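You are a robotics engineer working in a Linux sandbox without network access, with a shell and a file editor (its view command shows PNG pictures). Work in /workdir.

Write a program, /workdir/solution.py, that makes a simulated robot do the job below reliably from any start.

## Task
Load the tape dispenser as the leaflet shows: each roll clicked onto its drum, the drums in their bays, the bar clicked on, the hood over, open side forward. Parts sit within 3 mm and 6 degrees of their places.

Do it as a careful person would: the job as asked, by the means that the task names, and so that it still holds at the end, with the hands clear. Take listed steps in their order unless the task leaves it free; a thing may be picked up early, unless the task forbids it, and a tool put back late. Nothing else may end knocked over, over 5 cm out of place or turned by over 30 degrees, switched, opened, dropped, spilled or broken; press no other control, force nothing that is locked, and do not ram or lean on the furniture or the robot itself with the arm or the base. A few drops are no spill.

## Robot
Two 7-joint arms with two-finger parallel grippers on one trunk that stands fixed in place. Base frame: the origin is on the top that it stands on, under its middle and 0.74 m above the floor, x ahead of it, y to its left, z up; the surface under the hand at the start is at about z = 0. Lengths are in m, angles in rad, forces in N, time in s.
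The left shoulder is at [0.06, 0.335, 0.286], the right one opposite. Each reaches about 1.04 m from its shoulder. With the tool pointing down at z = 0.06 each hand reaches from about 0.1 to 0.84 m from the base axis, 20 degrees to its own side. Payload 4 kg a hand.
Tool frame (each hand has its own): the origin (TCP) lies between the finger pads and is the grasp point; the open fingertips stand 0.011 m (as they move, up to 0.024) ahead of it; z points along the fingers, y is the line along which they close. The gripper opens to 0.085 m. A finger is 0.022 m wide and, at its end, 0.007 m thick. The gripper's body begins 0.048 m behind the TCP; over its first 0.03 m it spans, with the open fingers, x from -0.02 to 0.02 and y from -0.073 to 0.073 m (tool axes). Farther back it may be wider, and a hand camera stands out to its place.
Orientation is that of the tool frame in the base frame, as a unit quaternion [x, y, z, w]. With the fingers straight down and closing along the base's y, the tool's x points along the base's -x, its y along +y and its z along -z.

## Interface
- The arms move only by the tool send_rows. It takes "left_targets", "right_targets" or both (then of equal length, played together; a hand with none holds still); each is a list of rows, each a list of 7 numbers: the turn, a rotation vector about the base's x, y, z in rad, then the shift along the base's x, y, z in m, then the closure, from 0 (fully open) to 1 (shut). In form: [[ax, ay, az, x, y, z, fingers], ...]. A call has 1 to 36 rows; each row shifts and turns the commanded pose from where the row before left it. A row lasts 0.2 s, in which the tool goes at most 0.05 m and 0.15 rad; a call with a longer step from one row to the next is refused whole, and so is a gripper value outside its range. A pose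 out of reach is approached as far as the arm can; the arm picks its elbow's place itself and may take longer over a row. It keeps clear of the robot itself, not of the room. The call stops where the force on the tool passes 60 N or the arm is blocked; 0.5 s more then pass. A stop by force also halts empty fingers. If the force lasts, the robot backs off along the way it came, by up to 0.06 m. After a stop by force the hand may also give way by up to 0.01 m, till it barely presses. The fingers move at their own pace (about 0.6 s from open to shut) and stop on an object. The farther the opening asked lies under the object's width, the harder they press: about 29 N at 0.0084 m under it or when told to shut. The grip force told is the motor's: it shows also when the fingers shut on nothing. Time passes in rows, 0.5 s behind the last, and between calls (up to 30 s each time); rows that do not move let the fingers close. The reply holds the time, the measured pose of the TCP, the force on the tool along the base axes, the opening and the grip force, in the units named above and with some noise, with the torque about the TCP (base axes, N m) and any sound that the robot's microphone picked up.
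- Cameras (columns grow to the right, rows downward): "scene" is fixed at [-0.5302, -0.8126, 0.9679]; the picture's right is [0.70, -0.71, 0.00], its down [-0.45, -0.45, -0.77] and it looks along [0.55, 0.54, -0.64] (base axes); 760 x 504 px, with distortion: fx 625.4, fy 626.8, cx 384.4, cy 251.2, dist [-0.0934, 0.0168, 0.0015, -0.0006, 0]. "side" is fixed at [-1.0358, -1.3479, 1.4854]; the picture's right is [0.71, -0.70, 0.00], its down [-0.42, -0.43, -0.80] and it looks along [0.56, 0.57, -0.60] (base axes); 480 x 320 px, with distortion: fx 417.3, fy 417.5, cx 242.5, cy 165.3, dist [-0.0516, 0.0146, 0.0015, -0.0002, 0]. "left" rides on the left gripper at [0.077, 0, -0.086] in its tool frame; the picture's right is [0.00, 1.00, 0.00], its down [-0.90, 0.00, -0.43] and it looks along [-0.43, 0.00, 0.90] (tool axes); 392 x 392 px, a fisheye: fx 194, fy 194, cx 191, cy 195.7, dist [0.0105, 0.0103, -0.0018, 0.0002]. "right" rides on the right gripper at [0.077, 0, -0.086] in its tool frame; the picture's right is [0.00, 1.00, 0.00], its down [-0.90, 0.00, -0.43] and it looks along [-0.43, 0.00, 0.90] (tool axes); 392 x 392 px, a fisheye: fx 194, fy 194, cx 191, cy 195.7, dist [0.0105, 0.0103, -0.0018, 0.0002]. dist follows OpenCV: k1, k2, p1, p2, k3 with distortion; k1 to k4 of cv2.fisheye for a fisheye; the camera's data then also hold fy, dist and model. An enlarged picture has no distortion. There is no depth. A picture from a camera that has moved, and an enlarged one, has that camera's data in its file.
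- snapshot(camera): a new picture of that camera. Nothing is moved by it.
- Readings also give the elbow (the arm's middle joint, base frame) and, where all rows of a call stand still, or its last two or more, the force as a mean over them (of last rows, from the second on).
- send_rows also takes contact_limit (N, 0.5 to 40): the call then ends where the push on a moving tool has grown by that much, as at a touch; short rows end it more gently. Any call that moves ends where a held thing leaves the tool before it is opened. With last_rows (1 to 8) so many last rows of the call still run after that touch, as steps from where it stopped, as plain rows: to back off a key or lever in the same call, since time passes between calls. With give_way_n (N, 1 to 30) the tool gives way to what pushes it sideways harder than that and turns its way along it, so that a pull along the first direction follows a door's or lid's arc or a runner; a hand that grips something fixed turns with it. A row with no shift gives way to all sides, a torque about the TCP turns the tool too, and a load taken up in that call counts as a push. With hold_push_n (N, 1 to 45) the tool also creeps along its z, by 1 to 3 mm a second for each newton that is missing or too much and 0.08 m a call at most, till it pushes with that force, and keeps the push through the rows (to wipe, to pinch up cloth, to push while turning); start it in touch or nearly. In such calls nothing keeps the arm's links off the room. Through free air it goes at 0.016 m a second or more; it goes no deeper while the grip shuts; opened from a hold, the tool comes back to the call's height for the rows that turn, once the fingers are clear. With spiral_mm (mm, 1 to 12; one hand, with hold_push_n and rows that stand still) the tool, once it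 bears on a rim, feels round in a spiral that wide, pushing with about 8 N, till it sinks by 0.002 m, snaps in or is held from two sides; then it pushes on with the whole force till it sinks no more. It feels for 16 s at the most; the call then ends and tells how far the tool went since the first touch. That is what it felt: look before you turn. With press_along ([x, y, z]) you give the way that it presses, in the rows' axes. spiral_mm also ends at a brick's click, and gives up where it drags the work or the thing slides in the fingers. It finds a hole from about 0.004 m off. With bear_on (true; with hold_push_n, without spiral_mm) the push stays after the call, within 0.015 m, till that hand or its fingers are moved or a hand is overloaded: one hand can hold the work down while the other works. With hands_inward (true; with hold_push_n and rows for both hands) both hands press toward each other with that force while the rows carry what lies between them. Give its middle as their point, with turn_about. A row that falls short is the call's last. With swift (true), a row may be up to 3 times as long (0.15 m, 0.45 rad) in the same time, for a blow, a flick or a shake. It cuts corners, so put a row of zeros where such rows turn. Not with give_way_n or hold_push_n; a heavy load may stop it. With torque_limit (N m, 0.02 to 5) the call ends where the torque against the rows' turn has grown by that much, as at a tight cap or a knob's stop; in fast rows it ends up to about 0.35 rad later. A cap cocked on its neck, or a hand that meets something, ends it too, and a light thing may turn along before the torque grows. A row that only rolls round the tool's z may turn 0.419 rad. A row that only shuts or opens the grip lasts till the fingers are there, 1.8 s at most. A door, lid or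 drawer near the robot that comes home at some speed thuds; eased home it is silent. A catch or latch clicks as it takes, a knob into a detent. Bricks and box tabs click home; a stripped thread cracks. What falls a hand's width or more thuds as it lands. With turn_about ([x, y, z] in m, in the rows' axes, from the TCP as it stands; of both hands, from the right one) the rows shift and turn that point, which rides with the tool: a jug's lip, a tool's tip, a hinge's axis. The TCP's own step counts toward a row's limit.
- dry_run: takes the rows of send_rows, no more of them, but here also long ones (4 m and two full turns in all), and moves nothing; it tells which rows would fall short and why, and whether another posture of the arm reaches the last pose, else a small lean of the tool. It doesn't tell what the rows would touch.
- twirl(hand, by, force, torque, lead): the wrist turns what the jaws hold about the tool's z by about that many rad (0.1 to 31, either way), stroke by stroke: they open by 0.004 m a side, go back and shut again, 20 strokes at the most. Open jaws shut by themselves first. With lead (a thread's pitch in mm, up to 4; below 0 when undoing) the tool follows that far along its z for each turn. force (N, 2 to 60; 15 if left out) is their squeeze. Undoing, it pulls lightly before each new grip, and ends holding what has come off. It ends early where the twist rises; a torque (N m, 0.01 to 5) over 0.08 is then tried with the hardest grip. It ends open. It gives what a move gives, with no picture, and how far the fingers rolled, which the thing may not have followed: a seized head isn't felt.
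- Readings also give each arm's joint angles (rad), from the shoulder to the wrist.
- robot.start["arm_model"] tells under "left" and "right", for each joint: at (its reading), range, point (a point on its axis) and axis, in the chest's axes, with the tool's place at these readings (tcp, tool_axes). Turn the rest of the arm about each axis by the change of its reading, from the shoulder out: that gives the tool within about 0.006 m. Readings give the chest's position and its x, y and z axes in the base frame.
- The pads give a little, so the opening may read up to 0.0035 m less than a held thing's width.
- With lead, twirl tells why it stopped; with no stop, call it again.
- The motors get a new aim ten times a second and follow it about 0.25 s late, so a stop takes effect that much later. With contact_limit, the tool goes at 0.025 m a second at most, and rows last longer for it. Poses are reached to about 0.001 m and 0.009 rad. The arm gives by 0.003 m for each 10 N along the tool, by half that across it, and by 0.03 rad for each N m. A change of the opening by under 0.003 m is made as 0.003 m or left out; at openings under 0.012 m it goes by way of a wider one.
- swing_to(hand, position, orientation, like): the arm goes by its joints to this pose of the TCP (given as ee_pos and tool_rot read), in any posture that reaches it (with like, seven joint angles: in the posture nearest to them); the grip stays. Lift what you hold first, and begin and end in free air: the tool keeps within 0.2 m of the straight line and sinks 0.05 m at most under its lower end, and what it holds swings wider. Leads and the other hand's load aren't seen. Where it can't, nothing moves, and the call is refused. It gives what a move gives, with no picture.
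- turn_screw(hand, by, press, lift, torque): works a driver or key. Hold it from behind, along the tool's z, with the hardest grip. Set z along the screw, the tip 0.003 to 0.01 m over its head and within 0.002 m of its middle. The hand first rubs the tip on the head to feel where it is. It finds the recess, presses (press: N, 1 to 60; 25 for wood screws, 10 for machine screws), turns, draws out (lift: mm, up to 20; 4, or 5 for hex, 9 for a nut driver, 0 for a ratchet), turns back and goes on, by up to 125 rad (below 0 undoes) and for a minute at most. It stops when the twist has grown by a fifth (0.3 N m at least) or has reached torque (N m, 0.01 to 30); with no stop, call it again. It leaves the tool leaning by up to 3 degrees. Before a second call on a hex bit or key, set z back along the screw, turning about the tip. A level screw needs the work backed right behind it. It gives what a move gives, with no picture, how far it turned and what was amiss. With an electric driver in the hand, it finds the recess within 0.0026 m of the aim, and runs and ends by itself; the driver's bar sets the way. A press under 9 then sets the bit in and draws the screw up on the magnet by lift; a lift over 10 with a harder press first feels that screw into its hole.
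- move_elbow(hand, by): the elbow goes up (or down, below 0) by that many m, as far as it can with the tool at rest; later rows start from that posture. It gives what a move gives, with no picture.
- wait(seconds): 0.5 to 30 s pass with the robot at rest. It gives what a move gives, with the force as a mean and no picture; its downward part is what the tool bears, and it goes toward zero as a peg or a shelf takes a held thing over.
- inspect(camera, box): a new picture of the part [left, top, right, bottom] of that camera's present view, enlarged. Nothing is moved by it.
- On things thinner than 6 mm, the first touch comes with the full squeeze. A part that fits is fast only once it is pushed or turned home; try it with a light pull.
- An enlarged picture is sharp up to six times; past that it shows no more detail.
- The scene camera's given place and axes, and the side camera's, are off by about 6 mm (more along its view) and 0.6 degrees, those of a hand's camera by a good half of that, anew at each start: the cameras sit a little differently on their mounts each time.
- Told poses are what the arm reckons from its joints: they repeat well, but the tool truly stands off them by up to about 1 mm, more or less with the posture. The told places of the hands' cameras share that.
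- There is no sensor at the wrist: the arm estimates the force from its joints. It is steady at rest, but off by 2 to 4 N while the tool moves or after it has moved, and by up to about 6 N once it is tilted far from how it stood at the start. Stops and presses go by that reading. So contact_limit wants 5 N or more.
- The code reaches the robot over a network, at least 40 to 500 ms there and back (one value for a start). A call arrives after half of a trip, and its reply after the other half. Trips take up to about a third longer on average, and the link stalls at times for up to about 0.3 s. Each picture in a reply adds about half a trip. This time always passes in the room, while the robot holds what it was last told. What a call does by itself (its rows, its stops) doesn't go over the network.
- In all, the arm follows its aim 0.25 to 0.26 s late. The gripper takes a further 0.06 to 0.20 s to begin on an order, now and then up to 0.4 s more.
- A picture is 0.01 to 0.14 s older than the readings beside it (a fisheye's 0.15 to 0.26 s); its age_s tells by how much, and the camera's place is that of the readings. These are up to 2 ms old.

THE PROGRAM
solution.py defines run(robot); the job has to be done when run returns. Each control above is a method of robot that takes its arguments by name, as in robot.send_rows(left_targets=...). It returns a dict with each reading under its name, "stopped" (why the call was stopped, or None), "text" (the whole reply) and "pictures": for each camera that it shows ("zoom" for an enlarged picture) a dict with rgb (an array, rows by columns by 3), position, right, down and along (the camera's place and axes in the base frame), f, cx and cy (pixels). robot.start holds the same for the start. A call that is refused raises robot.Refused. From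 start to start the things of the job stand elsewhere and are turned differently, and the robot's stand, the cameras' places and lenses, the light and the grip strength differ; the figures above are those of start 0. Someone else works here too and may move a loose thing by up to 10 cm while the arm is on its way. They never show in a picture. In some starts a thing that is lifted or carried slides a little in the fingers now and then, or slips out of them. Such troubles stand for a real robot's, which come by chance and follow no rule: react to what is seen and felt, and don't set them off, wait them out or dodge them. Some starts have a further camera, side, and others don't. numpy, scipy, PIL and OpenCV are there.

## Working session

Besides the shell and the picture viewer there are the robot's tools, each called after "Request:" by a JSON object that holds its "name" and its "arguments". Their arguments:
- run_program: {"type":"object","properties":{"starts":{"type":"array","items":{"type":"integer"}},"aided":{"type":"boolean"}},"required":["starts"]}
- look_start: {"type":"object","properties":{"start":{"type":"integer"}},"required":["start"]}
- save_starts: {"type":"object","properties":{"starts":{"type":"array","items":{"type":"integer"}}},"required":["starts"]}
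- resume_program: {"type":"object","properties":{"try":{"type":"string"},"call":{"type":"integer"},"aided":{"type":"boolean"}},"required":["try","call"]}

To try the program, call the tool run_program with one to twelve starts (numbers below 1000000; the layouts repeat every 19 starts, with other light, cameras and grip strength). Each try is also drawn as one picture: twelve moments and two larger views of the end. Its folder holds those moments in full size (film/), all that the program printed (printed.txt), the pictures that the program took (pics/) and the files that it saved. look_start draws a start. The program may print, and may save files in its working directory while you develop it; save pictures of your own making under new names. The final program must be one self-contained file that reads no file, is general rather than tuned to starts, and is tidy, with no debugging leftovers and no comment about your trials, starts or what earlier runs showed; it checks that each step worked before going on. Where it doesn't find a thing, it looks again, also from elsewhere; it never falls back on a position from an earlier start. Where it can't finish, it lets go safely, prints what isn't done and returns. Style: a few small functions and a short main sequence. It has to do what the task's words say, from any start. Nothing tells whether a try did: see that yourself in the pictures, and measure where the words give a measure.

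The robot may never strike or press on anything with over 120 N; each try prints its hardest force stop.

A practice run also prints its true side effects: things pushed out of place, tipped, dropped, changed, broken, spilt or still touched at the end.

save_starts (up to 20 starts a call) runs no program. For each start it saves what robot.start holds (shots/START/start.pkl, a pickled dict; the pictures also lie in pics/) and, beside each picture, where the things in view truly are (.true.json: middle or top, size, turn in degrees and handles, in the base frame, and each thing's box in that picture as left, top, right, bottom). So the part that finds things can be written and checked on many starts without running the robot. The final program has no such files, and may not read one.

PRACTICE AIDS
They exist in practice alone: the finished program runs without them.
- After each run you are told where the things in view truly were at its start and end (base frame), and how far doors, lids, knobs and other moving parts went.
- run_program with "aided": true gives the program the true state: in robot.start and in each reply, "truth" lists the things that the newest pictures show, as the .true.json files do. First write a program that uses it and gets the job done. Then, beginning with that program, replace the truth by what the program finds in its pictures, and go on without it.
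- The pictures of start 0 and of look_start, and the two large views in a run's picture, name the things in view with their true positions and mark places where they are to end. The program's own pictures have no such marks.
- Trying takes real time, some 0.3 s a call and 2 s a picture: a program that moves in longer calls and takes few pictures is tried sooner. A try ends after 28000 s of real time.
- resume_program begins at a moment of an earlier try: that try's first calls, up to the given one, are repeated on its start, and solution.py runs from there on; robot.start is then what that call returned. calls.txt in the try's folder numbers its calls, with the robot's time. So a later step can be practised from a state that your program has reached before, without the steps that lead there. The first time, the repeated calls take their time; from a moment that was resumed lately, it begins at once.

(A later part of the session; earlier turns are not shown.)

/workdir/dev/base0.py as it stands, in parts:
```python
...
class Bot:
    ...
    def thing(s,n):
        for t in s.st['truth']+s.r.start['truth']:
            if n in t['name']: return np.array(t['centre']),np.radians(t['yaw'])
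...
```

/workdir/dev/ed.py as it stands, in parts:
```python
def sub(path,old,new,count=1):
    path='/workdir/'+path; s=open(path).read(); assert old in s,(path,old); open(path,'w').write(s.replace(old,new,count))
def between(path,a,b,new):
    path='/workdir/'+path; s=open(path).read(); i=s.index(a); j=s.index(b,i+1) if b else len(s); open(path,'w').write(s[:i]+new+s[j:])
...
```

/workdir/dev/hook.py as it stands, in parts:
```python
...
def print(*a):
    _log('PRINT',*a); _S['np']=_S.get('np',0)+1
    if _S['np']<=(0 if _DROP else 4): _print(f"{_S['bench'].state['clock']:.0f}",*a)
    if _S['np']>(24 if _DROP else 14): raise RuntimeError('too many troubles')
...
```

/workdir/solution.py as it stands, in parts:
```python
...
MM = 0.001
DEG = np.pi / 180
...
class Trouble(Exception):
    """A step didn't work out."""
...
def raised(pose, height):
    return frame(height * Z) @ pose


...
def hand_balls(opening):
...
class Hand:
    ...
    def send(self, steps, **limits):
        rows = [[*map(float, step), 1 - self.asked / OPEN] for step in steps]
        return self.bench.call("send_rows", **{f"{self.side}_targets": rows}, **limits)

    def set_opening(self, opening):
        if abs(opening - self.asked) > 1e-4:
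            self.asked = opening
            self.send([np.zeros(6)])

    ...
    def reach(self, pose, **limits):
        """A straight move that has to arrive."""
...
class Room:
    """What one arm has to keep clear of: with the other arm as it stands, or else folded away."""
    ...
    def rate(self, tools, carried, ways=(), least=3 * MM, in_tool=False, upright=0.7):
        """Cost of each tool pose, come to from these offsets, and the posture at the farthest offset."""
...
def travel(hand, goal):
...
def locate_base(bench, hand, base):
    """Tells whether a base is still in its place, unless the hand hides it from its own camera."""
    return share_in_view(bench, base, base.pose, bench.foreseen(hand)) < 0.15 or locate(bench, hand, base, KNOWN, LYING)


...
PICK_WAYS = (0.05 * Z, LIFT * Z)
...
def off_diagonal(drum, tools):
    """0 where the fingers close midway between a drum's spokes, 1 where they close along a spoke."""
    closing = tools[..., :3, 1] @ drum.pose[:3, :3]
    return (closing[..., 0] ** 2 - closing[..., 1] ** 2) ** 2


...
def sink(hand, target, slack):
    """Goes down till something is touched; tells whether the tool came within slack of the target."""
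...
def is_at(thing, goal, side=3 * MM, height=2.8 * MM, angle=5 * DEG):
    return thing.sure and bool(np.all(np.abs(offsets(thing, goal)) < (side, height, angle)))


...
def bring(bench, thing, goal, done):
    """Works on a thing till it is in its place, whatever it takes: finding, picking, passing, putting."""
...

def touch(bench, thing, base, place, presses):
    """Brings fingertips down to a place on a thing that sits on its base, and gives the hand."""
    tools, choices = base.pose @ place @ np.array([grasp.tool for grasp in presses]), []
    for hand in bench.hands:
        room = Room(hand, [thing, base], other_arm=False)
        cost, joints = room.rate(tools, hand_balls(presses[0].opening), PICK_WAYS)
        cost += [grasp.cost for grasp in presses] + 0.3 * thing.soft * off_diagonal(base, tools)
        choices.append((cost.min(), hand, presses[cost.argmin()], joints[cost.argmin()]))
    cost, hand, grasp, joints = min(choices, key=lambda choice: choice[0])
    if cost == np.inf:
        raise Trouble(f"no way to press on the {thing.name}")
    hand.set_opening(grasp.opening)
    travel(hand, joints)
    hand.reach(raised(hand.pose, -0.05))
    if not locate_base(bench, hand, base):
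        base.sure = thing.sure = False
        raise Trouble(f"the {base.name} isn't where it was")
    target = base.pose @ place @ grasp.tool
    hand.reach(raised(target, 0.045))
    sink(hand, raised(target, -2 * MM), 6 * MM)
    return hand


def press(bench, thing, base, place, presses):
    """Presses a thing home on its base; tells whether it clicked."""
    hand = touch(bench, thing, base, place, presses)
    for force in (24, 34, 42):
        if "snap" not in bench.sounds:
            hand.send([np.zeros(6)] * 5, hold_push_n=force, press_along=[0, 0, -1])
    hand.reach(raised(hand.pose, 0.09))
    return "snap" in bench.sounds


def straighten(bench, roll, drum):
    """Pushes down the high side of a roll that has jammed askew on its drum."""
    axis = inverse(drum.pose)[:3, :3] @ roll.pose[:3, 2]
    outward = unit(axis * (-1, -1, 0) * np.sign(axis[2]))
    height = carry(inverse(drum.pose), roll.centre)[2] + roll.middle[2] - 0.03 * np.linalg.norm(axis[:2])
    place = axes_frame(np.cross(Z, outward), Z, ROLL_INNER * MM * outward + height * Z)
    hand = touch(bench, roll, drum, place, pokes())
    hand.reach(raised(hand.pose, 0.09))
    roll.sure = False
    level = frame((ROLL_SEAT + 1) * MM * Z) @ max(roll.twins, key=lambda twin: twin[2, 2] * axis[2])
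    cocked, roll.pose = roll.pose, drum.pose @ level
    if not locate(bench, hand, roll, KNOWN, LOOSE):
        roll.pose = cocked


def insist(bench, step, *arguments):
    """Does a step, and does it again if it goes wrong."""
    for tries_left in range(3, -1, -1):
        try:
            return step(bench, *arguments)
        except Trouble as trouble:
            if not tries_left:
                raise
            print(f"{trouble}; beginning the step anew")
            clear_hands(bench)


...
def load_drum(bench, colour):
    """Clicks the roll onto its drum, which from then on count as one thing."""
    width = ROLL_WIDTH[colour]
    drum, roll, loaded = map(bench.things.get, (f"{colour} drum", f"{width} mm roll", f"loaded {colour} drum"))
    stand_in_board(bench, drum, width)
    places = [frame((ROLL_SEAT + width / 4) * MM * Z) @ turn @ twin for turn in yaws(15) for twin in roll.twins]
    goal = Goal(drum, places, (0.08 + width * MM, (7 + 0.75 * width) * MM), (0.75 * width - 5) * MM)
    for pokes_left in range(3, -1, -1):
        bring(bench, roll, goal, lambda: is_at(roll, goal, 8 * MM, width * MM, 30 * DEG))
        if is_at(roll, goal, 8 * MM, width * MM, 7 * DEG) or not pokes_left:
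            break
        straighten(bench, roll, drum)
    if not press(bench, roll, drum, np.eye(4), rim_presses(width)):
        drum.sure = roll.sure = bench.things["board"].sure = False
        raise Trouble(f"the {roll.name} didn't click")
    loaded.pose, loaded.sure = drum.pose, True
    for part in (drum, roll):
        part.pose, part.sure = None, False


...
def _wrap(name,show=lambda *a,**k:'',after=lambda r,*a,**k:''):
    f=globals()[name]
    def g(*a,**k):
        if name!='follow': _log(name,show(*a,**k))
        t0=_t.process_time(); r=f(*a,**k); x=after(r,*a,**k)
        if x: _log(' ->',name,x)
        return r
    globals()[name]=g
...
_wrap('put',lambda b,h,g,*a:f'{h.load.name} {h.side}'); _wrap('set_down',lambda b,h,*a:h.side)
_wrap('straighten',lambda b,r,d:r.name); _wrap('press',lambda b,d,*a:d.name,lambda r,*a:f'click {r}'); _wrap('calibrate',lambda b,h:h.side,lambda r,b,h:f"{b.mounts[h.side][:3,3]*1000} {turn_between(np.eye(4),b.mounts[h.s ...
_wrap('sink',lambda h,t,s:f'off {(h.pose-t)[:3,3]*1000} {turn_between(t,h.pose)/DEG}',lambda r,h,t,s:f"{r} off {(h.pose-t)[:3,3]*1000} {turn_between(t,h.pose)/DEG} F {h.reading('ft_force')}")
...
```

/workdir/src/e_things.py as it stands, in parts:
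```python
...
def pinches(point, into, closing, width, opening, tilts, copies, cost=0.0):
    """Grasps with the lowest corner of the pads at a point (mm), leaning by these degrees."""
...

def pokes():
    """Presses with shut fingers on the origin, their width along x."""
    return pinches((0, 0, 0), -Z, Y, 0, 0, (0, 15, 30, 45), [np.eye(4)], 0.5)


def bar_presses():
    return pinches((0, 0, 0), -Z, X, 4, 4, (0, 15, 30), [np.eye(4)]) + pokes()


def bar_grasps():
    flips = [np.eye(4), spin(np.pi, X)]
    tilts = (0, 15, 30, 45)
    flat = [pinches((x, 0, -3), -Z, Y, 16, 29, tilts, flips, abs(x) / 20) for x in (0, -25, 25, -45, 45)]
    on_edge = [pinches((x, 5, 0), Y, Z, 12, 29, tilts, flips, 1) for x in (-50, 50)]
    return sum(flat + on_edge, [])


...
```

```bash
cd /workdir; cat > /tmp/e1.py <<'EOF'
exec(open('/workdir/dev/ed.py').read())
s=open(H).read()
a=s.index('def touch('); b=s.index('def insist(')
s=s[:a]+'''def press(bench, thing, base, place, presses):
    """Presses a thing home on its base with the fingertips; tells whether it clicked."""
    tools, choices = base.pose @ place @ np.array([grasp.tool for grasp in presses]), []
    for hand in bench.hands:
        room = Room(hand, [thing, base], other_arm=False)
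        cost, joints = room.rate(tools, hand_balls(presses[0].opening), PICK_WAYS)
        cost += [grasp.cost for grasp in presses] + 0.3 * thing.soft * off_diagonal(base, tools)
        choices.append((cost.min(), hand, presses[cost.argmin()], joints[cost.argmin()]))
    cost, hand, grasp, joints = min(choices, key=lambda choice: choice[0])
    if cost == np.inf:
        raise Trouble(f"no way to press on the {thing.name}")
    hand.set_opening(grasp.opening)
    travel(hand, joints)
    hand.reach(raised(hand.pose, -0.05))
    if not locate_base(bench, hand, base):
        base.sure = thing.sure = False
        raise Trouble(f"the {base.name} isn't where it was")
    target = base.pose @ place @ grasp.tool
    hand.reach(raised(target, 0.045))
    sink(hand, raised(target, -2 * MM), 6 * MM)
    for force in (24, 34, 42):
        if "snap" not in bench.sounds:
            hand.send([np.zeros(6)] * 5, hold_push_n=force, press_along=[0, 0, -1])
    hand.reach(raised(hand.pose, 0.09))
    return "snap" in bench.sounds


'''+s[b:]
a=s.index('    for pokes_left in'); b=s.index('    if not press(bench, roll')
s=s[:a]+'    bring(bench, roll, goal, lambda: is_at(roll, goal, 8 * MM, width * MM, 10 * DEG))\n'+s[b:]
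open(H,'w').write(s)
between(E,'def pokes():','def bar_grasps():','''def bar_presses():
    """With the fingers side by side along the bar, or shut and across it."""
    return (pinches((0, 0, 0), -Z, X, 4, 4, (0, 15, 30), [np.eye(4)])
            + pinches((0, 0, 0), -Z, Y, 0, 0, (0, 15, 30, 45), [np.eye(4)], 0.5))


''')
sub(K,"_wrap('straighten',lambda b,r,d:r.name); ","")
EOF
cat dev/ed.py; python3 /tmp/e1.py; sed -n 38,56p src/e_things.py; ./mk.sh; cat mk.sh; python3 -c "import ast;ast.parse(open('solution.py').read())"
```

```text
def sub(path,old,new,count=1):
    path='/workdir/'+path; s=open(path).read(); assert old in s,(path,old); open(path,'w').write(s.replace(old,new,count))
def between(path,a,b,new):
    path='/workdir/'+path; s=open(path).read(); i=s.index(a); j=s.index(b,i+1) if b else len(s); open(path,'w').write(s[:i]+new+s[j:])
A,B,C,D,E,F,G,H='src/a_shapes.py src/b_arm.py src/c_vision.py src/d_search.py src/e_things.py src/f_hand.py src/g_look.py src/h_job.py'.split(); K='dev/hook.py'
    flip = frame((0, 0, width * MM), np.pi * X)
    return pinches((0, 41.7, max(2, width - 26)), -Z, Y, 8, 17, (0, 15, 30, 45, 58),
                   yaws(15) + [turn @ flip for turn in yaws(15)])


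def rim_presses(width):
    return pinches((0, 0, ROLL_SEAT + width), -Z, Y, 74, 74, (0, 15, 30, 45), yaws(15)[:12])


def bar_presses():
    """With the fingers side by side along the bar, or shut and across it."""
    return (pinches((0, 0, 0), -Z, X, 4, 4, (0, 15, 30), [np.eye(4)])
            + pinches((0, 0, 0), -Z, Y, 0, 0, (0, 15, 30, 45), [np.eye(4)], 0.5))


def bar_grasps():
    flips = [np.eye(4), spin(np.pi, X)]
    tilts = (0, 15, 30, 45)
    flat = [pinches((x, 0, -3), -Z, Y, 16, 29, tilts, flips, abs(x) / 20) for x in (0, -25, 25, -45, 45)]
2026 solution.py
#!/bin/bash
cd /workdir; if [ "$1" = final ]; then cat src/*.py > solution.py; else cat src/*.py dev/hook.py > solution.py; fi
if [ "$1" = drop ]; then sed -i "s/^#DROP/_DROP=lambda t: $2/" solution.py; fi
python3 -m py_compile solution.py && (python3 -m pyflakes solution.py 2>/dev/null | head); wc -l solution.py
```

Request:
{"name": "run_program", "arguments": {"starts": [32,33,35,36,45,39], "aided": true}}

```text
start 32: the program ran to its end; ended at 941 s after 555 calls; force stops 0; side effects: none; picture: runs/029_start32/film.png
truly, at the start (base frame, m): bench tape dispenser middle [0.225, 0.008, 0.042], turned 8.0 degrees; yellow drum middle [0.37, 0.41, 0.023], turned -93.0 degrees; red drum middle [0.406, 0.057, 0.025], turned 16.0 degrees; blue drum middle [0.358, 0.207, 0.035], turned -93.0 degrees; clear dust hood middle [0.448, -0.298, 0.068], turned -86.0 degrees; narrow tape roll middle [0.199, 0.349, 0.006], turned 144.0 degrees; medium tape roll middle [0.12, 0.185, 0.012], turned -64.0 degrees; wide tape roll middle [0.321, -0.264, 0.018], turned -95.0 degrees; tape rest bar middle [0.211, -0.414, 0.006], turned 121.0 degrees; leaflet middle [0.603, 0.036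, 0.133], turned -87.0 degrees
truly, at the end (base frame, m): bench tape dispenser middle [0.225, 0.008, 0.042], turned 8.0 degrees; yellow drum middle [0.164, 0.017, 0.07], turned 98.0 degrees; red drum middle [0.211, 0.023, 0.07], turned 98.0 degrees; blue drum middle [0.271, 0.03, 0.07], turned 98.0 degrees; clear dust hood middle [0.223, 0.024, 0.082], turned 8.0 degrees; narrow tape roll middle [0.164, 0.017, 0.07], turned -82.0 degrees; medium tape roll middle [0.211, 0.023, 0.07], turned 98.0 degrees; wide tape roll middle [0.271, 0.03, 0.07], turned -82.0 degrees; tape rest bar middle [0.234, -0.061, 0.058], turned -172.0 degrees; loading board middle [0.355, 0.303, 0.007], turned -95.0 degrees; leaflet middle [0.603, 0.036, 0.133], turned -87.0 degrees
211 the fingers missed the 12 mm roll; trying again
troubles 1

start 33: the program ran to its end; ended at 924 s after 481 calls; force stops 0; side effects: none; picture: runs/029_start33/film.png
truly, at the start (base frame, m): bench tape dispenser middle [0.37, -0.01, 0.042], turned -86.0 degrees; yellow drum middle [0.377, 0.415, 0.023], turned -82.0 degrees; red drum middle [0.391, 0.314, 0.029], turned -82.0 degrees; blue drum middle [0.214, 0.11, 0.031], turned -118.0 degrees; clear dust hood middle [0.419, -0.241, 0.068], turned 96.0 degrees; narrow tape roll middle [0.19, 0.393, 0.006], turned -79.0 degrees; medium tape roll middle [0.014, 0.199, 0.012], turned -1.0 degrees; wide tape roll middle [0.181, -0.051, 0.018], turned 49.0 degrees; tape rest bar middle [0.267, -0.501, 0.006], turned 93.0 degrees; leaflet middle [0.603, -0.012, 0.133], turned -88.0 degrees; loading board middle [0.391, 0.314, 0.007], turned -82.0 degrees
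truly, at the end (base frame, m): bench tape dispenser middle [0.37, -0.01, 0.042], turned -86.0 degrees; yellow drum middle [0.382, 0.051, 0.07], turned 4.0 degrees; red drum middle [0.386, 0.004, 0.07], turned 4.0 degrees; blue drum middle [0.39, -0.057, 0.07], turned 4.0 degrees; clear dust hood middle [0.385, -0.007, 0.082], turned -86.0 degrees; narrow tape roll middle [0.382, 0.051, 0.07], turned 4.0 degrees; medium tape roll middle [0.386, 0.004, 0.07], turned 4.0 degrees; wide tape roll middle [0.39, -0.057, 0.07], turned -176.0 degrees; tape rest bar middle [0.3, -0.015, 0.058], turned 94.0 degrees; leaflet middle [0.603, -0.012, 0.133], turned -88.0 degrees; loading board middle [0.39, 0.316, 0.007], turned -83.0 degrees
642 the loaded blue drum slipped out; trying again
troubles 1

start 35: the program ran to its end; ended at 771 s after 444 calls; force stops 0; side effects: none; picture: runs/029_start35/film.png
truly, at the start (base frame, m): bench tape dispenser middle [0.298, -0.282, 0.042], turned 28.0 degrees; yellow drum middle [0.35, 0.166, 0.023], turned -89.0 degrees; red drum middle [0.351, 0.064, 0.029], turned -89.0 degrees; blue drum middle [0.478, 0.052, 0.031], turned -55.0 degrees; clear dust hood middle [0.351, -0.492, 0.068], turned -8.0 degrees; narrow tape roll middle [0.187, 0.093, 0.006], turned -23.0 degrees; medium tape roll middle [0.181, -0.042, 0.012], turned -176.0 degrees; wide tape roll middle [0.155, -0.556, 0.018], turned 163.0 degrees; tape rest bar middle [0.32, -0.741, 0.006], turned -112.0 degrees; leaflet middle [0.594, -0.228, 0.133], turned -86.0 degrees; loading board middle [0.351, 0.064, 0.007], turned -89.0 degrees; sealed tape carton middle [0.61, 0.28, 0.055], turned -84.0 degrees
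truly, at the end (base frame, m): bench tape dispenser middle [0.298, -0.282, 0.042], turned 28.0 degrees; yellow drum middle [0.238, -0.296, 0.07], turned 118.0 degrees; red drum middle [0.28, -0.274, 0.07], turned -62.0 degrees; blue drum middle [0.333, -0.245, 0.07], turned -62.0 degrees; clear dust hood middle [0.291, -0.268, 0.082], turned 27.0 degrees; narrow tape roll middle [0.238, -0.296, 0.07], turned 118.0 degrees; medium tape roll middle [0.28, -0.274, 0.07], turned 118.0 degrees; wide tape roll middle [0.333, -0.245, 0.07], turned -62.0 degrees; tape rest bar middle [0.331, -0.344, 0.058], turned 28.0 degrees; leaflet middle [0.594, -0.228, 0.133], turned -86.0 degrees; loading board middle [0.352, 0.065, 0.007], turned -89.0 degrees
troubles 0

start 36: the program ran to its end; ended at 807 s after 453 calls; force stops 0; side effects: none; picture: runs/029_start36/film.png
truly, at the start (base frame, m): bench tape dispenser middle [0.244, 0.116, 0.042], turned -93.0 degrees; yellow drum middle [0.544, 0.384, 0.019], turned 14.0 degrees; red drum middle [0.355, 0.39, 0.029], turned -90.0 degrees; blue drum middle [0.355, 0.288, 0.035], turned -90.0 degrees; clear dust hood middle [0.348, -0.125, 0.068], turned -93.0 degrees; narrow tape roll middle [0.075, 0.474, 0.006], turned 33.0 degrees; medium tape roll middle [0.207, 0.325, 0.012], turned 37.0 degrees; wide tape roll middle [0.36, -0.347, 0.018], turned -17.0 degrees; tape rest bar middle [0.16, -0.216, 0.006], turned 1.0 degrees; leaflet middle [0.548, 0.096, 0.133], turned -88.0 degrees; loading board middle [0.355, 0.39, 0.007], turned -90.0 degrees
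truly, at the end (base frame, m): bench tape dispenser middle [0.244, 0.116, 0.042], turned -93.0 degrees; yellow drum middle [0.263, 0.175, 0.07], turned 177.0 degrees; red drum middle [0.26, 0.127, 0.07], turned 177.0 degrees; blue drum middle [0.258, 0.067, 0.07], turned 178.0 degrees; clear dust hood middle [0.26, 0.115, 0.082], turned -93.0 degrees; narrow tape roll middle [0.263, 0.175, 0.07], turned 177.0 degrees; medium tape roll middle [0.26, 0.127, 0.07], turned 177.0 degrees; wide tape roll middle [0.258, 0.067, 0.07], turned -2.0 degrees; tape rest bar middle [0.174, 0.119, 0.058], turned -93.0 degrees; leaflet middle [0.548, 0.096, 0.133], turned -88.0 degrees; loading board middle [0.356, 0.391, 0.007], turned -90.0 degrees
troubles 0

start 45: the program ran to its end; ended at 1283 s after 567 calls; force stops 0; side effects: none; picture: runs/029_start45/film.png
truly, at the start (base frame, m): bench tape dispenser middle [0.503, 0.004, 0.042], turned 176.0 degrees; yellow drum middle [0.895, -0.035, 0.023], turned 172.0 degrees; red drum middle [0.783, -0.283, 0.025], turned -163.0 degrees; blue drum middle [0.612, 0.19, 0.031], turned -158.0 degrees; clear dust hood middle [0.181, 0.148, 0.068], turned 117.0 degrees; narrow tape roll middle [0.924, 0.185, 0.006], turned 50.0 degrees; medium tape roll middle [0.736, 0.251, 0.012], turned 100.0 degrees; wide tape roll middle [0.011, 0.123, 0.018], turned -154.0 degrees; tape rest bar middle [0.319, 0.084, 0.006], turned -104.0 degrees; leaflet middle [0.459, -0.248, 0.133], turned -173.0 degrees
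truly, at the end (base frame, m): bench tape dispenser middle [0.503, 0.004, 0.042], turned 176.0 degrees; yellow drum middle [0.562, -0.016, 0.07], turned 86.0 degrees; red drum middle [-0.062, -0.067, 0.024], turned -20.0 degrees; blue drum middle [0.612, 0.19, 0.031], turned -158.0 degrees; clear dust hood middle [0.181, 0.148, 0.068], turned 117.0 degrees; narrow tape roll middle [0.562, -0.016, 0.07], turned -94.0 degrees; medium tape roll middle [0.458, 0.256, 0.012], turned 147.0 degrees; wide tape roll middle [0.011, 0.123, 0.018], turned -154.0 degrees; tape rest bar middle [0.319, 0.084, 0.006], turned -104.0 degrees; leaflet middle [0.459, -0.248, 0.133], turned -173.0 degrees
538 the fingers missed the 24 mm roll; trying again
790 the red drum isn't where it was; trying again
1018 the red drum has fallen over; beginning the step anew
1077 no way to carry the red drum to its place; trying again
EXC RuntimeError('too many troubles')
troubles 15

start 39: the program ran to its end; ended at 777 s after 475 calls; force stops 0; side effects: none; picture: runs/029_start39/film.png
truly, at the start (base frame, m): bench tape dispenser middle [0.3, -0.263, 0.042], turned 84.0 degrees; yellow drum middle [0.362, 0.307, 0.023], turned -91.0 degrees; red drum middle [0.43, -0.048, 0.025], turned 6.0 degrees; blue drum middle [0.326, -0.067, 0.031], turned -104.0 degrees; clear dust hood middle [0.294, -0.617, 0.068], turned 15.0 degrees; narrow tape roll middle [0.19, 0.234, 0.006], turned -79.0 degrees; medium tape roll middle [0.156, 0.079, 0.012], turned 23.0 degrees; wide tape roll middle [0.029, -0.207, 0.018], turned 100.0 degrees; tape rest bar middle [0.204, -0.45, 0.006], turned 36.0 degrees; leaflet middle [0.602, -0.129, 0.133], turned -93.0 degrees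; loading board middle [0.36, 0.205, 0.007], turned -91.0 degrees
truly, at the end (base frame, m): bench tape dispenser middle [0.3, -0.263, 0.042], turned 84.0 degrees; yellow drum middle [0.278, -0.321, 0.07], turned -6.0 degrees; red drum middle [0.283, -0.274, 0.07], turned 174.0 degrees; blue drum middle [0.289, -0.213, 0.07], turned 173.0 degrees; clear dust hood middle [0.285, -0.261, 0.082], turned 84.0 degrees; narrow tape roll middle [0.278, -0.321, 0.07], turned 174.0 degrees; medium tape roll middle [0.283, -0.274, 0.07], turned 174.0 degrees; wide tape roll middle [0.289, -0.213, 0.07], turned 173.0 degrees; tape rest bar middle [0.369, -0.271, 0.058], turned 84.0 degrees; leaflet middle [0.602, -0.129, 0.133], turned -93.0 degrees; loading board middle [0.362, 0.205, 0.007], turned -91.0 degrees
troubles 0
```

```bash
cd /workdir; cat dev/ev.sh; dev/ev.sh 029_start45 500 | cut -c1-200 | head -90
```

```text
#!/bin/bash
# ev.sh RUN: events of each start
for d in /workdir/runs/$1*; do echo "== ${d##*/}"; grep -E 'DROP|PRINT|MOVED|Traceback|Error|END|examine|-> study' $d/log.txt | awk -v t0=${2:-0} '$1>=t0' | sed 's/; trying again//; s/ -> study//; s/PRINT //; s/  */ /g' | awk '{ if ($2=="True"||$2=="False") {if (last!="") printf " %s", substr($2,1,1)} else {printf "\n%s", substr($0,1,90); last=$2} }'; echo; done
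== 029_start45

 505.8 MOVED loading board [-3. 1. 0.]
 508.8 MOVED loading board [-2. 0. 0.]
 537.9 the fingers missed the 24 mm roll T
 603.5 MOVED loading board [2. 0. 0.]
 687.8 MOVED loading board [-6. 1. 0.]
 789.9 the red drum isn't where it was F
 835.7 examine red drum [0.52 0.06 0.04] F
 867.1 examine red drum [ 0.67 -0.02 0.05] F
 889.7 examine red drum [ 0.79 -0.04 0.03] F
 971.0 examine red drum [-0.08 -0.09 0.02] T
 1018.5 the red drum has fallen over; beginning the step anew
 1076.9 no way to carry the red drum to its place T
 1102.2 no way to carry the red drum to its place T
 1125.3 no way to carry the red drum to its place T
 1143.4 no way to carry the red drum to its place T
 1163.3 no way to carry the red drum to its place T
 1181.3 no way to carry the red drum to its place T
 1201.3 no way to carry the red drum to its place T
 1219.2 no way to carry the red drum to its place T
 1239.1 no way to carry the red drum to its place T
 1257.0 no way to carry the red drum to its place T
 1276.4 no way to carry the red drum to its place T
 1276.4 no way to carry the red drum to its place
 1276.4 Traceback (most recent call last):
Traceback (most recent call last):
RuntimeError: too many troubles
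 1276.4 END cpu 248.79633226
```

View /workdir/runs/029_start45/film.png

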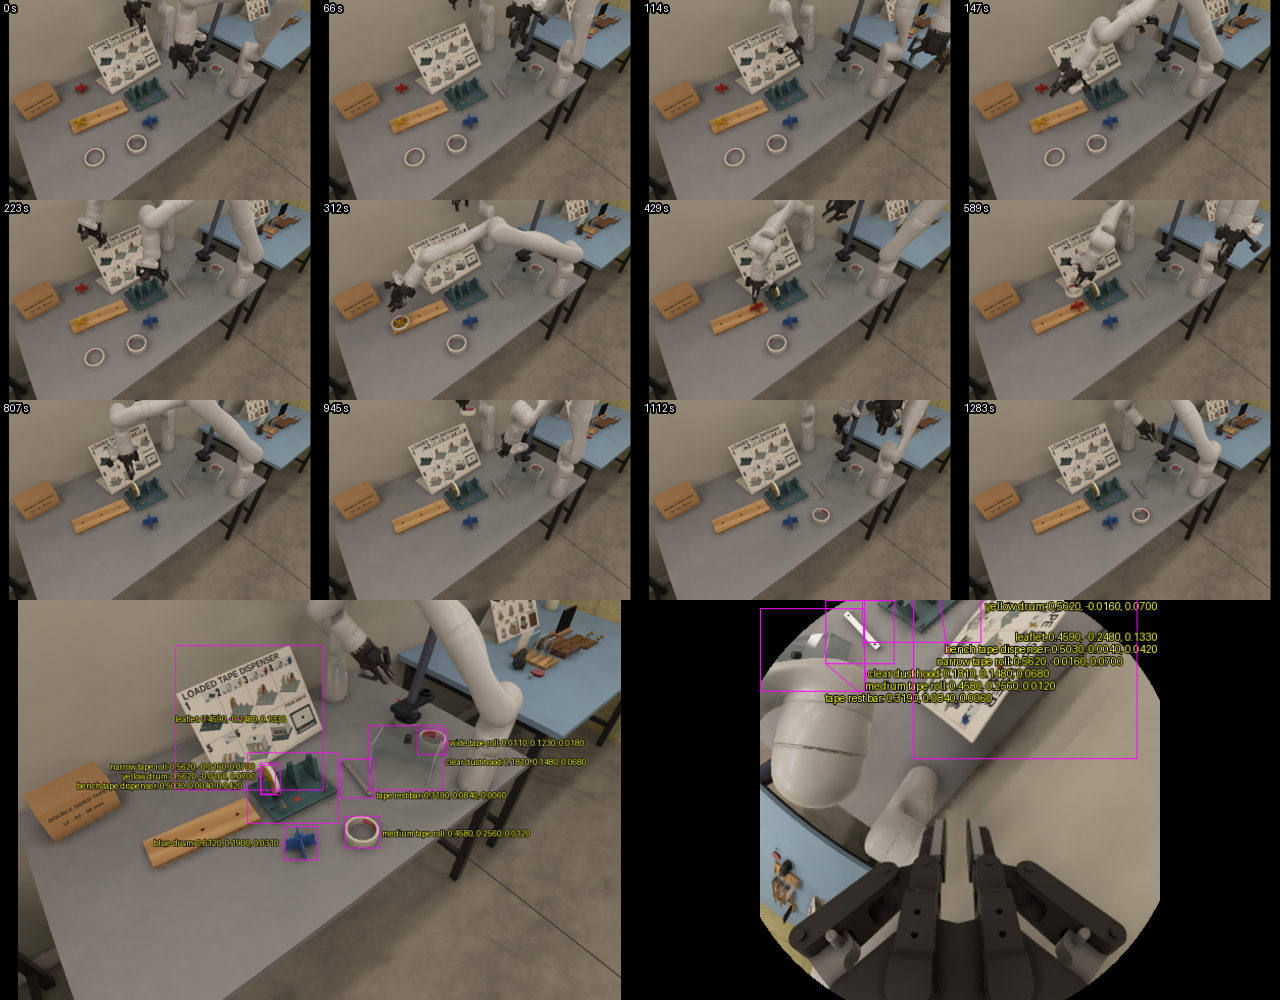

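```bash
cd /workdir; awk '$1>=425 && $1<=792' runs/029_start45/log.txt | cut -c1-170 | grep -v 'travel\|judge\|\* ' | head -150
```

```text
  425.5  -> sink True off [-0.21  0.32  0.65] [-0.07 -0.04 -0.1 ] F [-2.1, 0.6, 1.1]
  426.9   width right 10.0/35.0 -> 23.5/0.0
  430.4   fit#70 red drum r1 share 0.81 d [-0.26  0.4   0.52] 0.5deg err [ 1.05 -0.7  -0.35] tilt 0.5/0 yaw 83.4/-142.0 0.1s
  430.4   offsets red drum 0.5 0.5 0.5
  430.4   offsets 24 mm roll 261.9 -22.9 0.9
  430.4 pick 24 mm roll
  445.4   fit#71 24 mm roll l1 share 0.96 d [ 0.1  -1.34  0.24] 0.9deg err [-1.28  0.7  -0.01] tilt 0.7/0 yaw -0.0/100.0 0.1s
  448.1   fit#72 24 mm roll l1 share 0.94 d [0.11 0.1  1.25] 0.2deg err [-1.17  0.8   1.24] tilt 0.5/0 yaw 0.1/100.0 0.1s
  451.3   hold off [-0.28 -0.51  1.51] [ 0.06  1.1   0.    0.94 -0.01  1.11 -0.58]
  455.3   width left 8.5/3.6 -> 13.2/0.0
  464.2 put 24 mm roll left
  468.7 locate_load 8.5 2.8
  468.7   fit#73 24 mm roll l1 share 0.83 d [-2.13  0.72 -1.79] 0.7deg err [-1.64  0.75 -0.4 ] tilt 0.1/1 yaw 7.9/108.0 0.1s
  468.7   fit#74 red drum l1 share 0.77 d [-2.14  0.93  0.89] 0.3deg err [-1.09  0.23  0.54] tilt 0.3/0 yaw 83.5/-142.0 0.1s
  470.7 sink off [ 0.12 -0.16 76.39] [-0.45  0.15 -0.05]
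  477.6  -> sink True off [-0.68  0.24 -0.91] [-0.01 -0.06 -0.04] F [-0.7, -0.2, 2.6]
  477.6 locate_load 8.5 2.5
  477.6   fit#75 24 mm roll l1 share 0.82 d [0.14 0.   0.65] 0.2deg err [-1.65  0.49 -0.69] tilt 0.3/1 yaw 8.4/108.0 0.1s
  477.6   fit#76 red drum l1 share 0.70 d [-0.05 -0.28  0.68] 0.2deg err [-1.14 -0.05  1.21] tilt 0.4/0 yaw 83.4/-142.0 0.1s
  477.6   fit#77 red drum l1 share 0.70 d [-0.   -0.17  0.86] 0.2deg err [-1.09  0.06  1.4 ] tilt 0.4/0 yaw 83.4/-142.0 0.1s
  481.8 sink off [ 0.33 -0.03 23.77] [ 0.33 -0.31 -0.07]
  484.3    ! send_rows stopped in row 9 (left hand): the force on the tool changed by as much as was asked; the c  
  484.3  -> sink True off [1.53 0.27 8.07] [-0.15  0.   -0.07] F [2.4, 0.6, 0.9]
  485.5   width left 8.8/3.8 -> 12.5/0.0
  488.7   fit#78 24 mm roll l1 share 0.37 d [2.49 1.22 7.93] 4.8deg err [-0.64  0.21 -2.86] tilt 5.2/17 yaw 8.5/112.0 0.1s
  488.7   fit#79 24 mm roll l1 share 0.75 d [ 1.99  1.66 11.74] 15.9deg err [-1.14  0.65  0.95] tilt 16.2/17 yaw 7.4/112.0 0.1s
  488.7   fit#80 24 mm roll l1 share 0.55 d [ 2.5   0.34 11.02] 29.9deg err [-0.63 -0.67  0.24] tilt 30.3/17 yaw 6.3/112.0 0.1s
  488.7   fit#81 24 mm roll l1 share 0.78 d [ 1.96  1.56 11.62] 16.9deg err [-1.17  0.55  0.84] tilt 17.2/17 yaw 7.3/112.0 0.1s
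  488.7   offsets 24 mm roll 2.6 6.7 15.9
  488.7 pick 24 mm roll
  493.9   fit#82 24 mm roll l1 share 0.84 d [ 0.05  0.14 -0.23] 0.3deg err [-1.1   0.79  0.73] tilt 16.4/17 yaw 7.1/112.0 0.1s
  496.6   fit#83 24 mm roll l1 share 0.83 d [0.48 0.12 0.7 ] 0.8deg err [-0.62  0.9   1.43] tilt 17.0/17 yaw 7.1/112.0 0.1s
  499.8   hold off [ 0.04 -0.76  1.08] [ 0.44  1.13  0.01  0.74 -0.04  1.27 -1.09]
  503.9   width left 8.8/5.4 -> 13.5/0.0
  505.8   MOVED loading board [-3.  1.  0.]
  507.0   width left 8.5/16.8 -> 13.2/0.0
  508.8   MOVED loading board [-2.  0.  0.]
  510.0   width left 8.5/16.5 -> 13.5/0.0
  513.3   width left 9.5/0.7 -> 13.5/0.1
  516.5   width left 8.5/16.0 -> 13.5/0.0
  519.6   width left 8.5/15.5 -> 13.5/0.2
  522.8   width left 8.5/15.0 -> 13.5/0.0
  525.8   width left 10.0/0.9 -> 13.5/0.1
  529.0   width left 8.8/13.4 -> 13.5/0.0
  530.8    ! send_rows stopped in row 4 (left hand): the held thing left the tool; the commanded pose is now the   
  534.9   width left 8.8/14.7 -> 13.5/0.1
  536.7    ! send_rows stopped in row 4 (left hand): the held thing left the tool; the commanded pose is now the   
  537.9 PRINT the fingers missed the 24 mm roll; trying again
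  540.7 find 24 mm roll
  540.7 study 24 mm roll [ 0.69 -0.    0.04]
  540.7   fit#84 24 mm roll l1 share 0.88 d [-1.85 -1.91 -1.  ] 5.5deg err [-0.46  0.99  1.43] tilt 20.4/21 yaw 6.6/112.0 0.1s
  540.7  -> study True
  540.7   offsets 24 mm roll 0.7 6.2 20.1
  540.7 pick 24 mm roll
  554.9   fit#87 24 mm roll r1 share 0.92 d [ 1.54 -1.46 -2.32] 1.1deg err [ 1.07 -0.47 -0.89] tilt 20.8/21 yaw 5.9/112.0 0.1s
  557.6   fit#88 24 mm roll r1 share 0.85 d [-0.38  0.11  0.21] 0.1deg err [ 0.7  -0.36 -0.68] tilt 20.7/21 yaw 5.9/112.0 0.1s
  562.3   hold off [-1.31 -0.39  0.16] [ 0.35  1.13 -0.02  0.8  -0.13  1.08  0.32]
  566.8   width right 9.5/5.2 -> 14.0/0.0
  569.8   width right 10.0/4.1 -> 14.5/0.2
  575.8 put 24 mm roll right
  586.9 locate_load 10.0 2.2
  586.9   fit#89 24 mm roll r1 share 0.69 d [-2.4   0.1  -1.66] 0.9deg err [ 0.31 -1.08 -2.8 ] tilt 0.1/0 yaw -81.1/23.0 0.1s
  586.9   fit#90 24 mm roll r1 share 0.69 d [-2.2   0.15 -2.33] 0.8deg err [ 0.5  -1.03 -3.47] tilt 0.4/0 yaw -81.6/23.0 0.1s
  586.9   fit#91 red drum r1 share 0.26 d [-4.3  -6.8  -0.86] 2.0deg err [ 2.56 -0.85  0.36] tilt 0.6/0 yaw 81.5/-147.0 0.1s
  586.9   fit#92 red drum r1 share 0.79 d [-5.88 -6.5  -1.38] 5.4deg err [ 0.98 -0.55 -0.17] tilt 0.1/0 yaw 78.0/-147.0 0.1s
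  591.2 sink off [-0.44 -0.05 78.6 ] [-0.21 -0.04 -0.21]
  598.5  -> sink True off [-0.94 -0.65 -1.6 ] [ 0.03 -0.35  0.32] F [-2.3, -0.3, -2.5]
  598.5 locate_load 10.0 2.6
  598.5   fit#93 24 mm roll r1 share 0.75 d [-0.06  0.54  0.35] 0.6deg err [-0.02 -1.43 -2.18] tilt 1.0/1 yaw -86.5/18.0 0.1s
  598.5   fit#94 red drum r1 share 0.83 d [-0.41  0.1  -0.33] 0.3deg err [ 0.57 -0.45 -0.49] tilt 0.2/0 yaw 78.1/-147.0 0.1s
  600.6 sink off [ 0.03 -0.04 24.02] [ 0.41  0.25 -0.04]
  603.5   MOVED loading board [2. 0. 0.]
  603.5  -> sink True off [0.43 0.86 0.82] [ 0.03 -0.21 -0.05] F [-2.9, -1.8, 2.7]
  605.0   width right 11.2/5.3 -> 14.0/0.0
  608.5   fit#95 24 mm roll r1 share 0.49 d [ 0.21 -0.37  3.31] 0.6deg err [ -0.24  -1.84 -11.19] tilt 0.5/11 yaw -86.9/16.0 0.1s
  608.5   fit#96 24 mm roll r1 share 0.95 d [ 1.09  0.95 13.82] 11.3deg err [ 0.64 -0.52 -0.67] tilt 11.5/11 yaw -86.5/16.0 0.0s
  608.5   offsets 24 mm roll 1.4 8.8 11.3
  608.5 pick 24 mm roll
  625.6   fit#97 24 mm roll r1 share 0.91 d [ 0.33 -0.85 -1.31] 0.7deg err [ 0.97 -1.37 -1.99] tilt 10.9/11 yaw -86.4/16.0 0.1s
  628.4   fit#98 24 mm roll r1 share 0.90 d [0.1  0.23 0.68] 0.1deg err [ 1.07 -1.14 -1.3 ] tilt 11.0/11 yaw -86.5/16.0 0.1s
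  631.8   hold off [0.34 0.77 0.28] [ 0.46  1.14 -0.02  0.73  0.01  1.08  1.68]
  639.4 put 24 mm roll right
  653.2 locate_load 8.5 2.3
  653.2   fit#99 24 mm roll r1 share 0.81 d [-1.79 -0.57 -1.25] 0.8deg err [-0.84  0.38 -2.92] tilt 0.5/0 yaw 93.3/-164.0 0.1s
  653.2   fit#100 red drum r1 share 0.79 d [3.62 1.85 0.66] 1.6deg err [ 0.19 -1.6   0.16] tilt 0.2/0 yaw 76.5/-149.0 0.1s
  656.4 sink off [-0.45 -0.11 77.04] [ 0.05 -0.1   0.  ]
  663.6  -> sink True off [-0.35 -0.31 -0.46] [0.   0.05 0.  ] F [-1.7, 0.1, -0.7]
  663.6 locate_load 8.5 1.7
  663.6   fit#101 24 mm roll r1 share 0.82 d [-0.35 -0.16  0.4 ] 0.3deg err [-0.53 -0.08 -2.92] tilt 0.4/1 yaw 91.5/-166.0 0.1s
  663.6   fit#102 red drum r1 share 0.65 d [-0.24  0.09 -0.33] 0.1deg err [-0.05 -1.51 -0.17] tilt 0.2/0 yaw 76.3/-149.0 0.1s
  663.6   fit#103 red drum r1 share 0.69 d [-0.23  0.07 -0.34] 0.2deg err [-0.04 -1.52 -0.18] tilt 0.2/0 yaw 76.3/-149.0 0.1s
  665.7 sink off [ 0.03 -0.03 25.43] [0.25 0.1  0.16]
  669.1    ! send_rows stopped in row 11 (right hand): the force on the tool changed by as much as was asked; the  
  669.1  -> sink True off [ 1.03 -0.13  3.23] [ 0.54 -0.32  0.01] F [-2.0, -1.5, 1.3]
  670.1   width right 9.5/3.8 -> 12.7/0.0
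  673.3   fit#104 24 mm roll r1 share 0.43 d [-1.07 -1.49 -2.67] 1.4deg err [ -2.13   2.99 -13.84] tilt 0.8/20 yaw 90.1/-174.0 0.1s
  673.3   fit#105 24 mm roll r1 share 0.82 d [ 1.41 -4.52 10.58] 19.6deg err [ 0.34 -0.04 -0.58] tilt 19.7/20 yaw 90.2/-174.0 0.1s
  673.3   offsets 24 mm roll 4.7 5.6 19.6
  673.3 pick 24 mm roll
  678.5   fit#106 24 mm roll r1 share 0.88 d [ 0.28  0.03 -0.63] 0.2deg err [ 0.63 -0.   -1.21] tilt 19.8/20 yaw 90.2/-174.0 0.1s
  681.2   fit#107 24 mm roll r1 share 0.82 d [-0.78 -0.06 -0.52] 0.4deg err [-0.16 -0.06 -1.73] tilt 20.1/20 yaw 90.2/-174.0 0.1s
  684.5   hold off [0.8 0.5 0.4] [ 0.43  1.1   0.02  0.83 -0.12  1.24 -1.67]
  687.8   MOVED loading board [-6.  1.  0.]
  689.0   width right 8.5/18.5 -> 13.5/0.0
  691.9   width right 8.5/17.1 -> 13.5/0.0
  695.1   width right 8.5/16.5 -> 13.5/0.0
  698.3   width right 9.5/0.7 -> 13.5/0.1
  701.5   width right 8.5/16.8 -> 13.5/0.1
  704.8   width right 9.5/0.6 -> 13.5/0.1
  708.1   width right 8.5/16.5 -> 13.5/0.2
  711.6   width right 8.5/16.1 -> 13.5/0.0
  718.1   width right 8.5/16.4 -> 13.5/0.0
  727.3 put 24 mm roll right
  731.1 locate_load 8.5 16.9
  731.1   fit#108 24 mm roll r1 share 0.69 d [-3.17 -0.68 -4.74] 4.7deg err [-1.73 -0.44 -7.42] tilt 5.0/2 yaw 106.5/-160.0 0.1s
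  731.1   fit#109 24 mm roll r1 share 0.63 d [-2.03  0.39 -8.57] 4.9deg err [ -0.59   0.63 -11.25] tilt 5.2/2 yaw 105.9/-160.0 0.1s
  731.1   fit#110 red drum r1 share 0.22 d [-1.75 -3.14 -0.46] 0.1deg err [ 5.2  -7.65 -0.63] tilt 0.2/0 yaw 76.4/-161.0 0.1s
  731.1   fit#111 red drum r1 share 0.79 d [-6.55  3.61  0.14] 12.3deg err [ 0.4  -0.9  -0.03] tilt 0.3/0 yaw 64.0/-161.0 0.1s
  733.9 sink off [ 0.08 -0.32 74.18] [-0.03  0.04  0.11]
  740.9  -> sink True off [-0.02 -0.42 -0.02] [0.05 0.15 0.17] F [-2.2, 0.0, -0.7]
  740.9 locate_load 8.5 16.8
  740.9   fit#112 24 mm roll r1 share 0.70 d [ 0.22  0.5  -0.68] 1.2deg err [-1.5   0.28 -8.82] tilt 1.3/4 yaw 94.5/-173.0 0.1s
  740.9   fit#113 24 mm roll r1 share 0.68 d [ 0.3   0.55 -0.93] 1.2deg err [-1.42  0.34 -9.07] tilt 1.4/4 yaw 94.5/-173.0 0.1s
  740.9   fit#114 red drum r1 share 0.79 d [-0.32  0.16 -0.42] 0.1deg err [ 0.08 -0.75 -0.44] tilt 0.3/0 yaw 64.1/-161.0 0.1s
  745.0 sink off [-0.36  0.21 24.33] [ 0.02  0.06 -0.02]
  747.6    ! send_rows stopped in row 9 (right hand): the force on the tool changed by as much as was asked; the   
  747.6  -> sink True off [0.34 0.31 9.53] [ 0.2  -0.08  0.01] F [-2.7, 0.7, -0.3]
  748.8   width right 8.5/16.9 -> 12.5/0.4
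  752.2   fit#115 24 mm roll r1 share 0.55 d [ 0.9  -2.36  0.67] 3.3deg err [ -0.05  -1.13 -12.77] tilt 2.4/11 yaw 91.7/-172.0 0.1s
  752.2   fit#116 24 mm roll r1 share 0.90 d [ 1.47 -1.88 11.86] 10.6deg err [ 0.52 -0.65 -1.58] tilt 10.9/11 yaw 94.5/-172.0 0.1s
  752.2   offsets 24 mm roll 2.4 6.9 10.6
  752.2 pick 24 mm roll
  764.1   fit#117 24 mm roll r1 share 0.94 d [-0.36 -0.23 -0.37] 1.8deg err [ 0.16 -0.87 -1.95] tilt 10.8/11 yaw 95.4/-172.0 0.1s
  766.8   fit#118 24 mm roll r1 share 0.91 d [-0.17 -0.47  0.09] 0.2deg err [-0.01 -1.34 -1.86] tilt 11.0/11 yaw 95.5/-172.0 0.1s
  770.2   hold off [-0.7   0.9   0.76] [ 0.33  1.11 -0.04  0.87 -0.15  1.08  0.08]
  774.6   width right 8.5/3.4 -> 13.2/0.1
  777.6   width right 8.5/1.1 -> 13.5/0.0
  780.6   width right 8.5/3.3 -> 13.2/0.1
  786.5 put 24 mm roll right
  789.9 locate_load 8.8 1.5
  789.9   fit#119 24 mm roll r1 share 0.85 d [-0.71 -2.33 -2.28] 3.6deg err [ 0.26 -1.8  -2.59] tilt 3.9/4 yaw 94.5/-171.0 0.1s
  789.9   fit#120 red drum r1 share 0.03 d [ 0.44  0.06 -0.18] 0.0deg err [ -0.48   1.31 -96.62] tilt 0.3/10 yaw 64.0/-162.0 0.1s
  789.9   fit#121 red drum r1 share 0.10 d [ -4.39 -12.29   0.44] 8.2deg err [ -5.31 -11.04 -96.  ] tilt 0.4/10 yaw 72.2/-162.0 0.1s
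  789.9 PRINT the red drum isn't where it was; trying again
```

```bash
cd /workdir; cat > dev/rollstat.py <<'EOF'
import glob,re,sys,numpy as np
for d in sorted(sum([glob.glob('/workdir/runs/'+p+'_*') for p in sys.argv[1:]],[])):
    try: L=open(d+'/log.txt').read().split('\n')
    except: continue
    out=[]
    for i,l in enumerate(L):
        m=re.search(r' put (\d+) mm roll (\w+)',l)
        if not m: continue
        sink=rel=None; fr=fd=None; tl=''; sq=''
        for k in L[i+1:i+60]:
            if ' travel' in k and not tl: tl=k.split()[-1]
            if 'locate_load' in k: sq=k.split()[-1]
            if '-> sink' in k: sink=re.search(r'off \[([^\]]*)\]',k).group(1).split()
            if 'fit#' in k and rel is None:
                e=re.search(r'err \[([^\]]*)\]',k)
                if e:
                    e=np.array(e.group(1).split(),float)
                    if 'roll' in k: fr=e
                    elif 'drum' in k: fd=e
            if ' width' in k and sink and rel is None: rel=k.split()[3]
            if 'PRINT' in k: out.append(f'{m.group(1)} TROUBLE'); break
            if 'offsets' in k:
                o=k.split()[-3:]
                mis=np.linalg.norm((fr-fd)[:2]) if fr is not None and fd is not None else -1
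                out.append(f"{m.group(1)}{m.group(2)[0]} {tl} sq{sq} mis{mis:.1f} z{float(sink[2]):.0f} xy{np.hypot(float(sink[0]),float(sink[1])):.1f} {rel} -> dz{o[1]} {o[2]}deg{' <<<' if float(o[2])>4 else ''}"); break
    print(d.split('/')[-1]); [print('   ',o) for o in out]
EOF
python3 dev/rollstat.py 029
```

```text
029_start32
    12l 15deg sq1.5 mis1.6 z-1 xy0.1 8.8/1.1 -> dz-2.9 0.4deg
    24l 30deg sq2.0 mis0.8 z1 xy1.4 10.4/3.9 -> dz5.4 20.3deg <<<
    24l 1deg sq3.4 mis1.0 z7 xy0.3 9.6/6.7 -> dz-6.1 0.3deg
    36l 0deg sq2.9 mis1.4 z18 xy0.8 8.3/3.0 -> dz14.6 17.8deg <<<
    36l 1deg sq1.3 mis0.2 z14 xy0.3 9.9/6.1 -> dz-8.7 0.4deg
029_start33
    12l 30deg sq3.0 mis3.9 z-1 xy0.7 8.4/3.5 -> dz-2.7 0.3deg
    24r 0deg sq3.1 mis1.0 z7 xy1.2 9.5/8.1 -> dz-4.7 0.3deg
    36l 0deg sq1.3 mis1.2 z16 xy1.5 10.1/7.9 -> dz16.0 9.5deg <<<
029_start35
    12r 1deg sq2.6 mis1.3 z-0 xy0.3 8.9/2.6 -> dz-2.7 0.5deg
    24l 0deg sq2.0 mis0.8 z6 xy0.5 10.1/6.7 -> dz-5.7 0.2deg
    36r 1deg sq2.9 mis2.7 z16 xy0.6 10.1/5.5 -> dz-10.6 0.3deg
029_start36
    12l 30deg sq0.7 mis3.0 z-1 xy0.1 8.1/1.5 -> dz-2.8 0.1deg
    24r 15deg sq2.3 mis0.5 z6 xy0.9 9.6/4.1 -> dz-5.5 0.4deg
    36r 0deg sq1.4 mis1.6 z16 xy0.2 9.2/3.4 -> dz16.8 9.4deg <<<
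029_start39
    12r 0deg sq3.2 mis1.6 z-1 xy1.1 8.8/3.8 -> dz-3.6 0.8deg
    24r 0deg sq1.4 mis0.9 z6 xy0.9 10.4/7.3 -> dz-5.9 0.1deg
    36l 0deg sq3.5 mis1.2 z18 xy0.4 9.7/6.3 -> dz-8.4 0.1deg
029_start45
    12l 45deg sq2.6 mis0.5 z-1 xy0.4 8.0/3.0 -> dz-3.0 0.7deg
    24l 1deg sq2.5 mis0.7 z8 xy1.6 8.8/3.8 -> dz6.7 15.9deg <<<
    24r 30deg sq2.6 mis1.1 z1 xy1.0 11.2/5.3 -> dz8.8 11.3deg <<<
    24r 0deg sq1.7 mis1.5 z3 xy1.0 9.5/3.8 -> dz5.6 19.6deg <<<
    24r 15deg sq16.8 mis1.9 z10 xy0.5 8.5/16.9 -> dz6.9 10.6deg <<<
    24 TROUBLE
```

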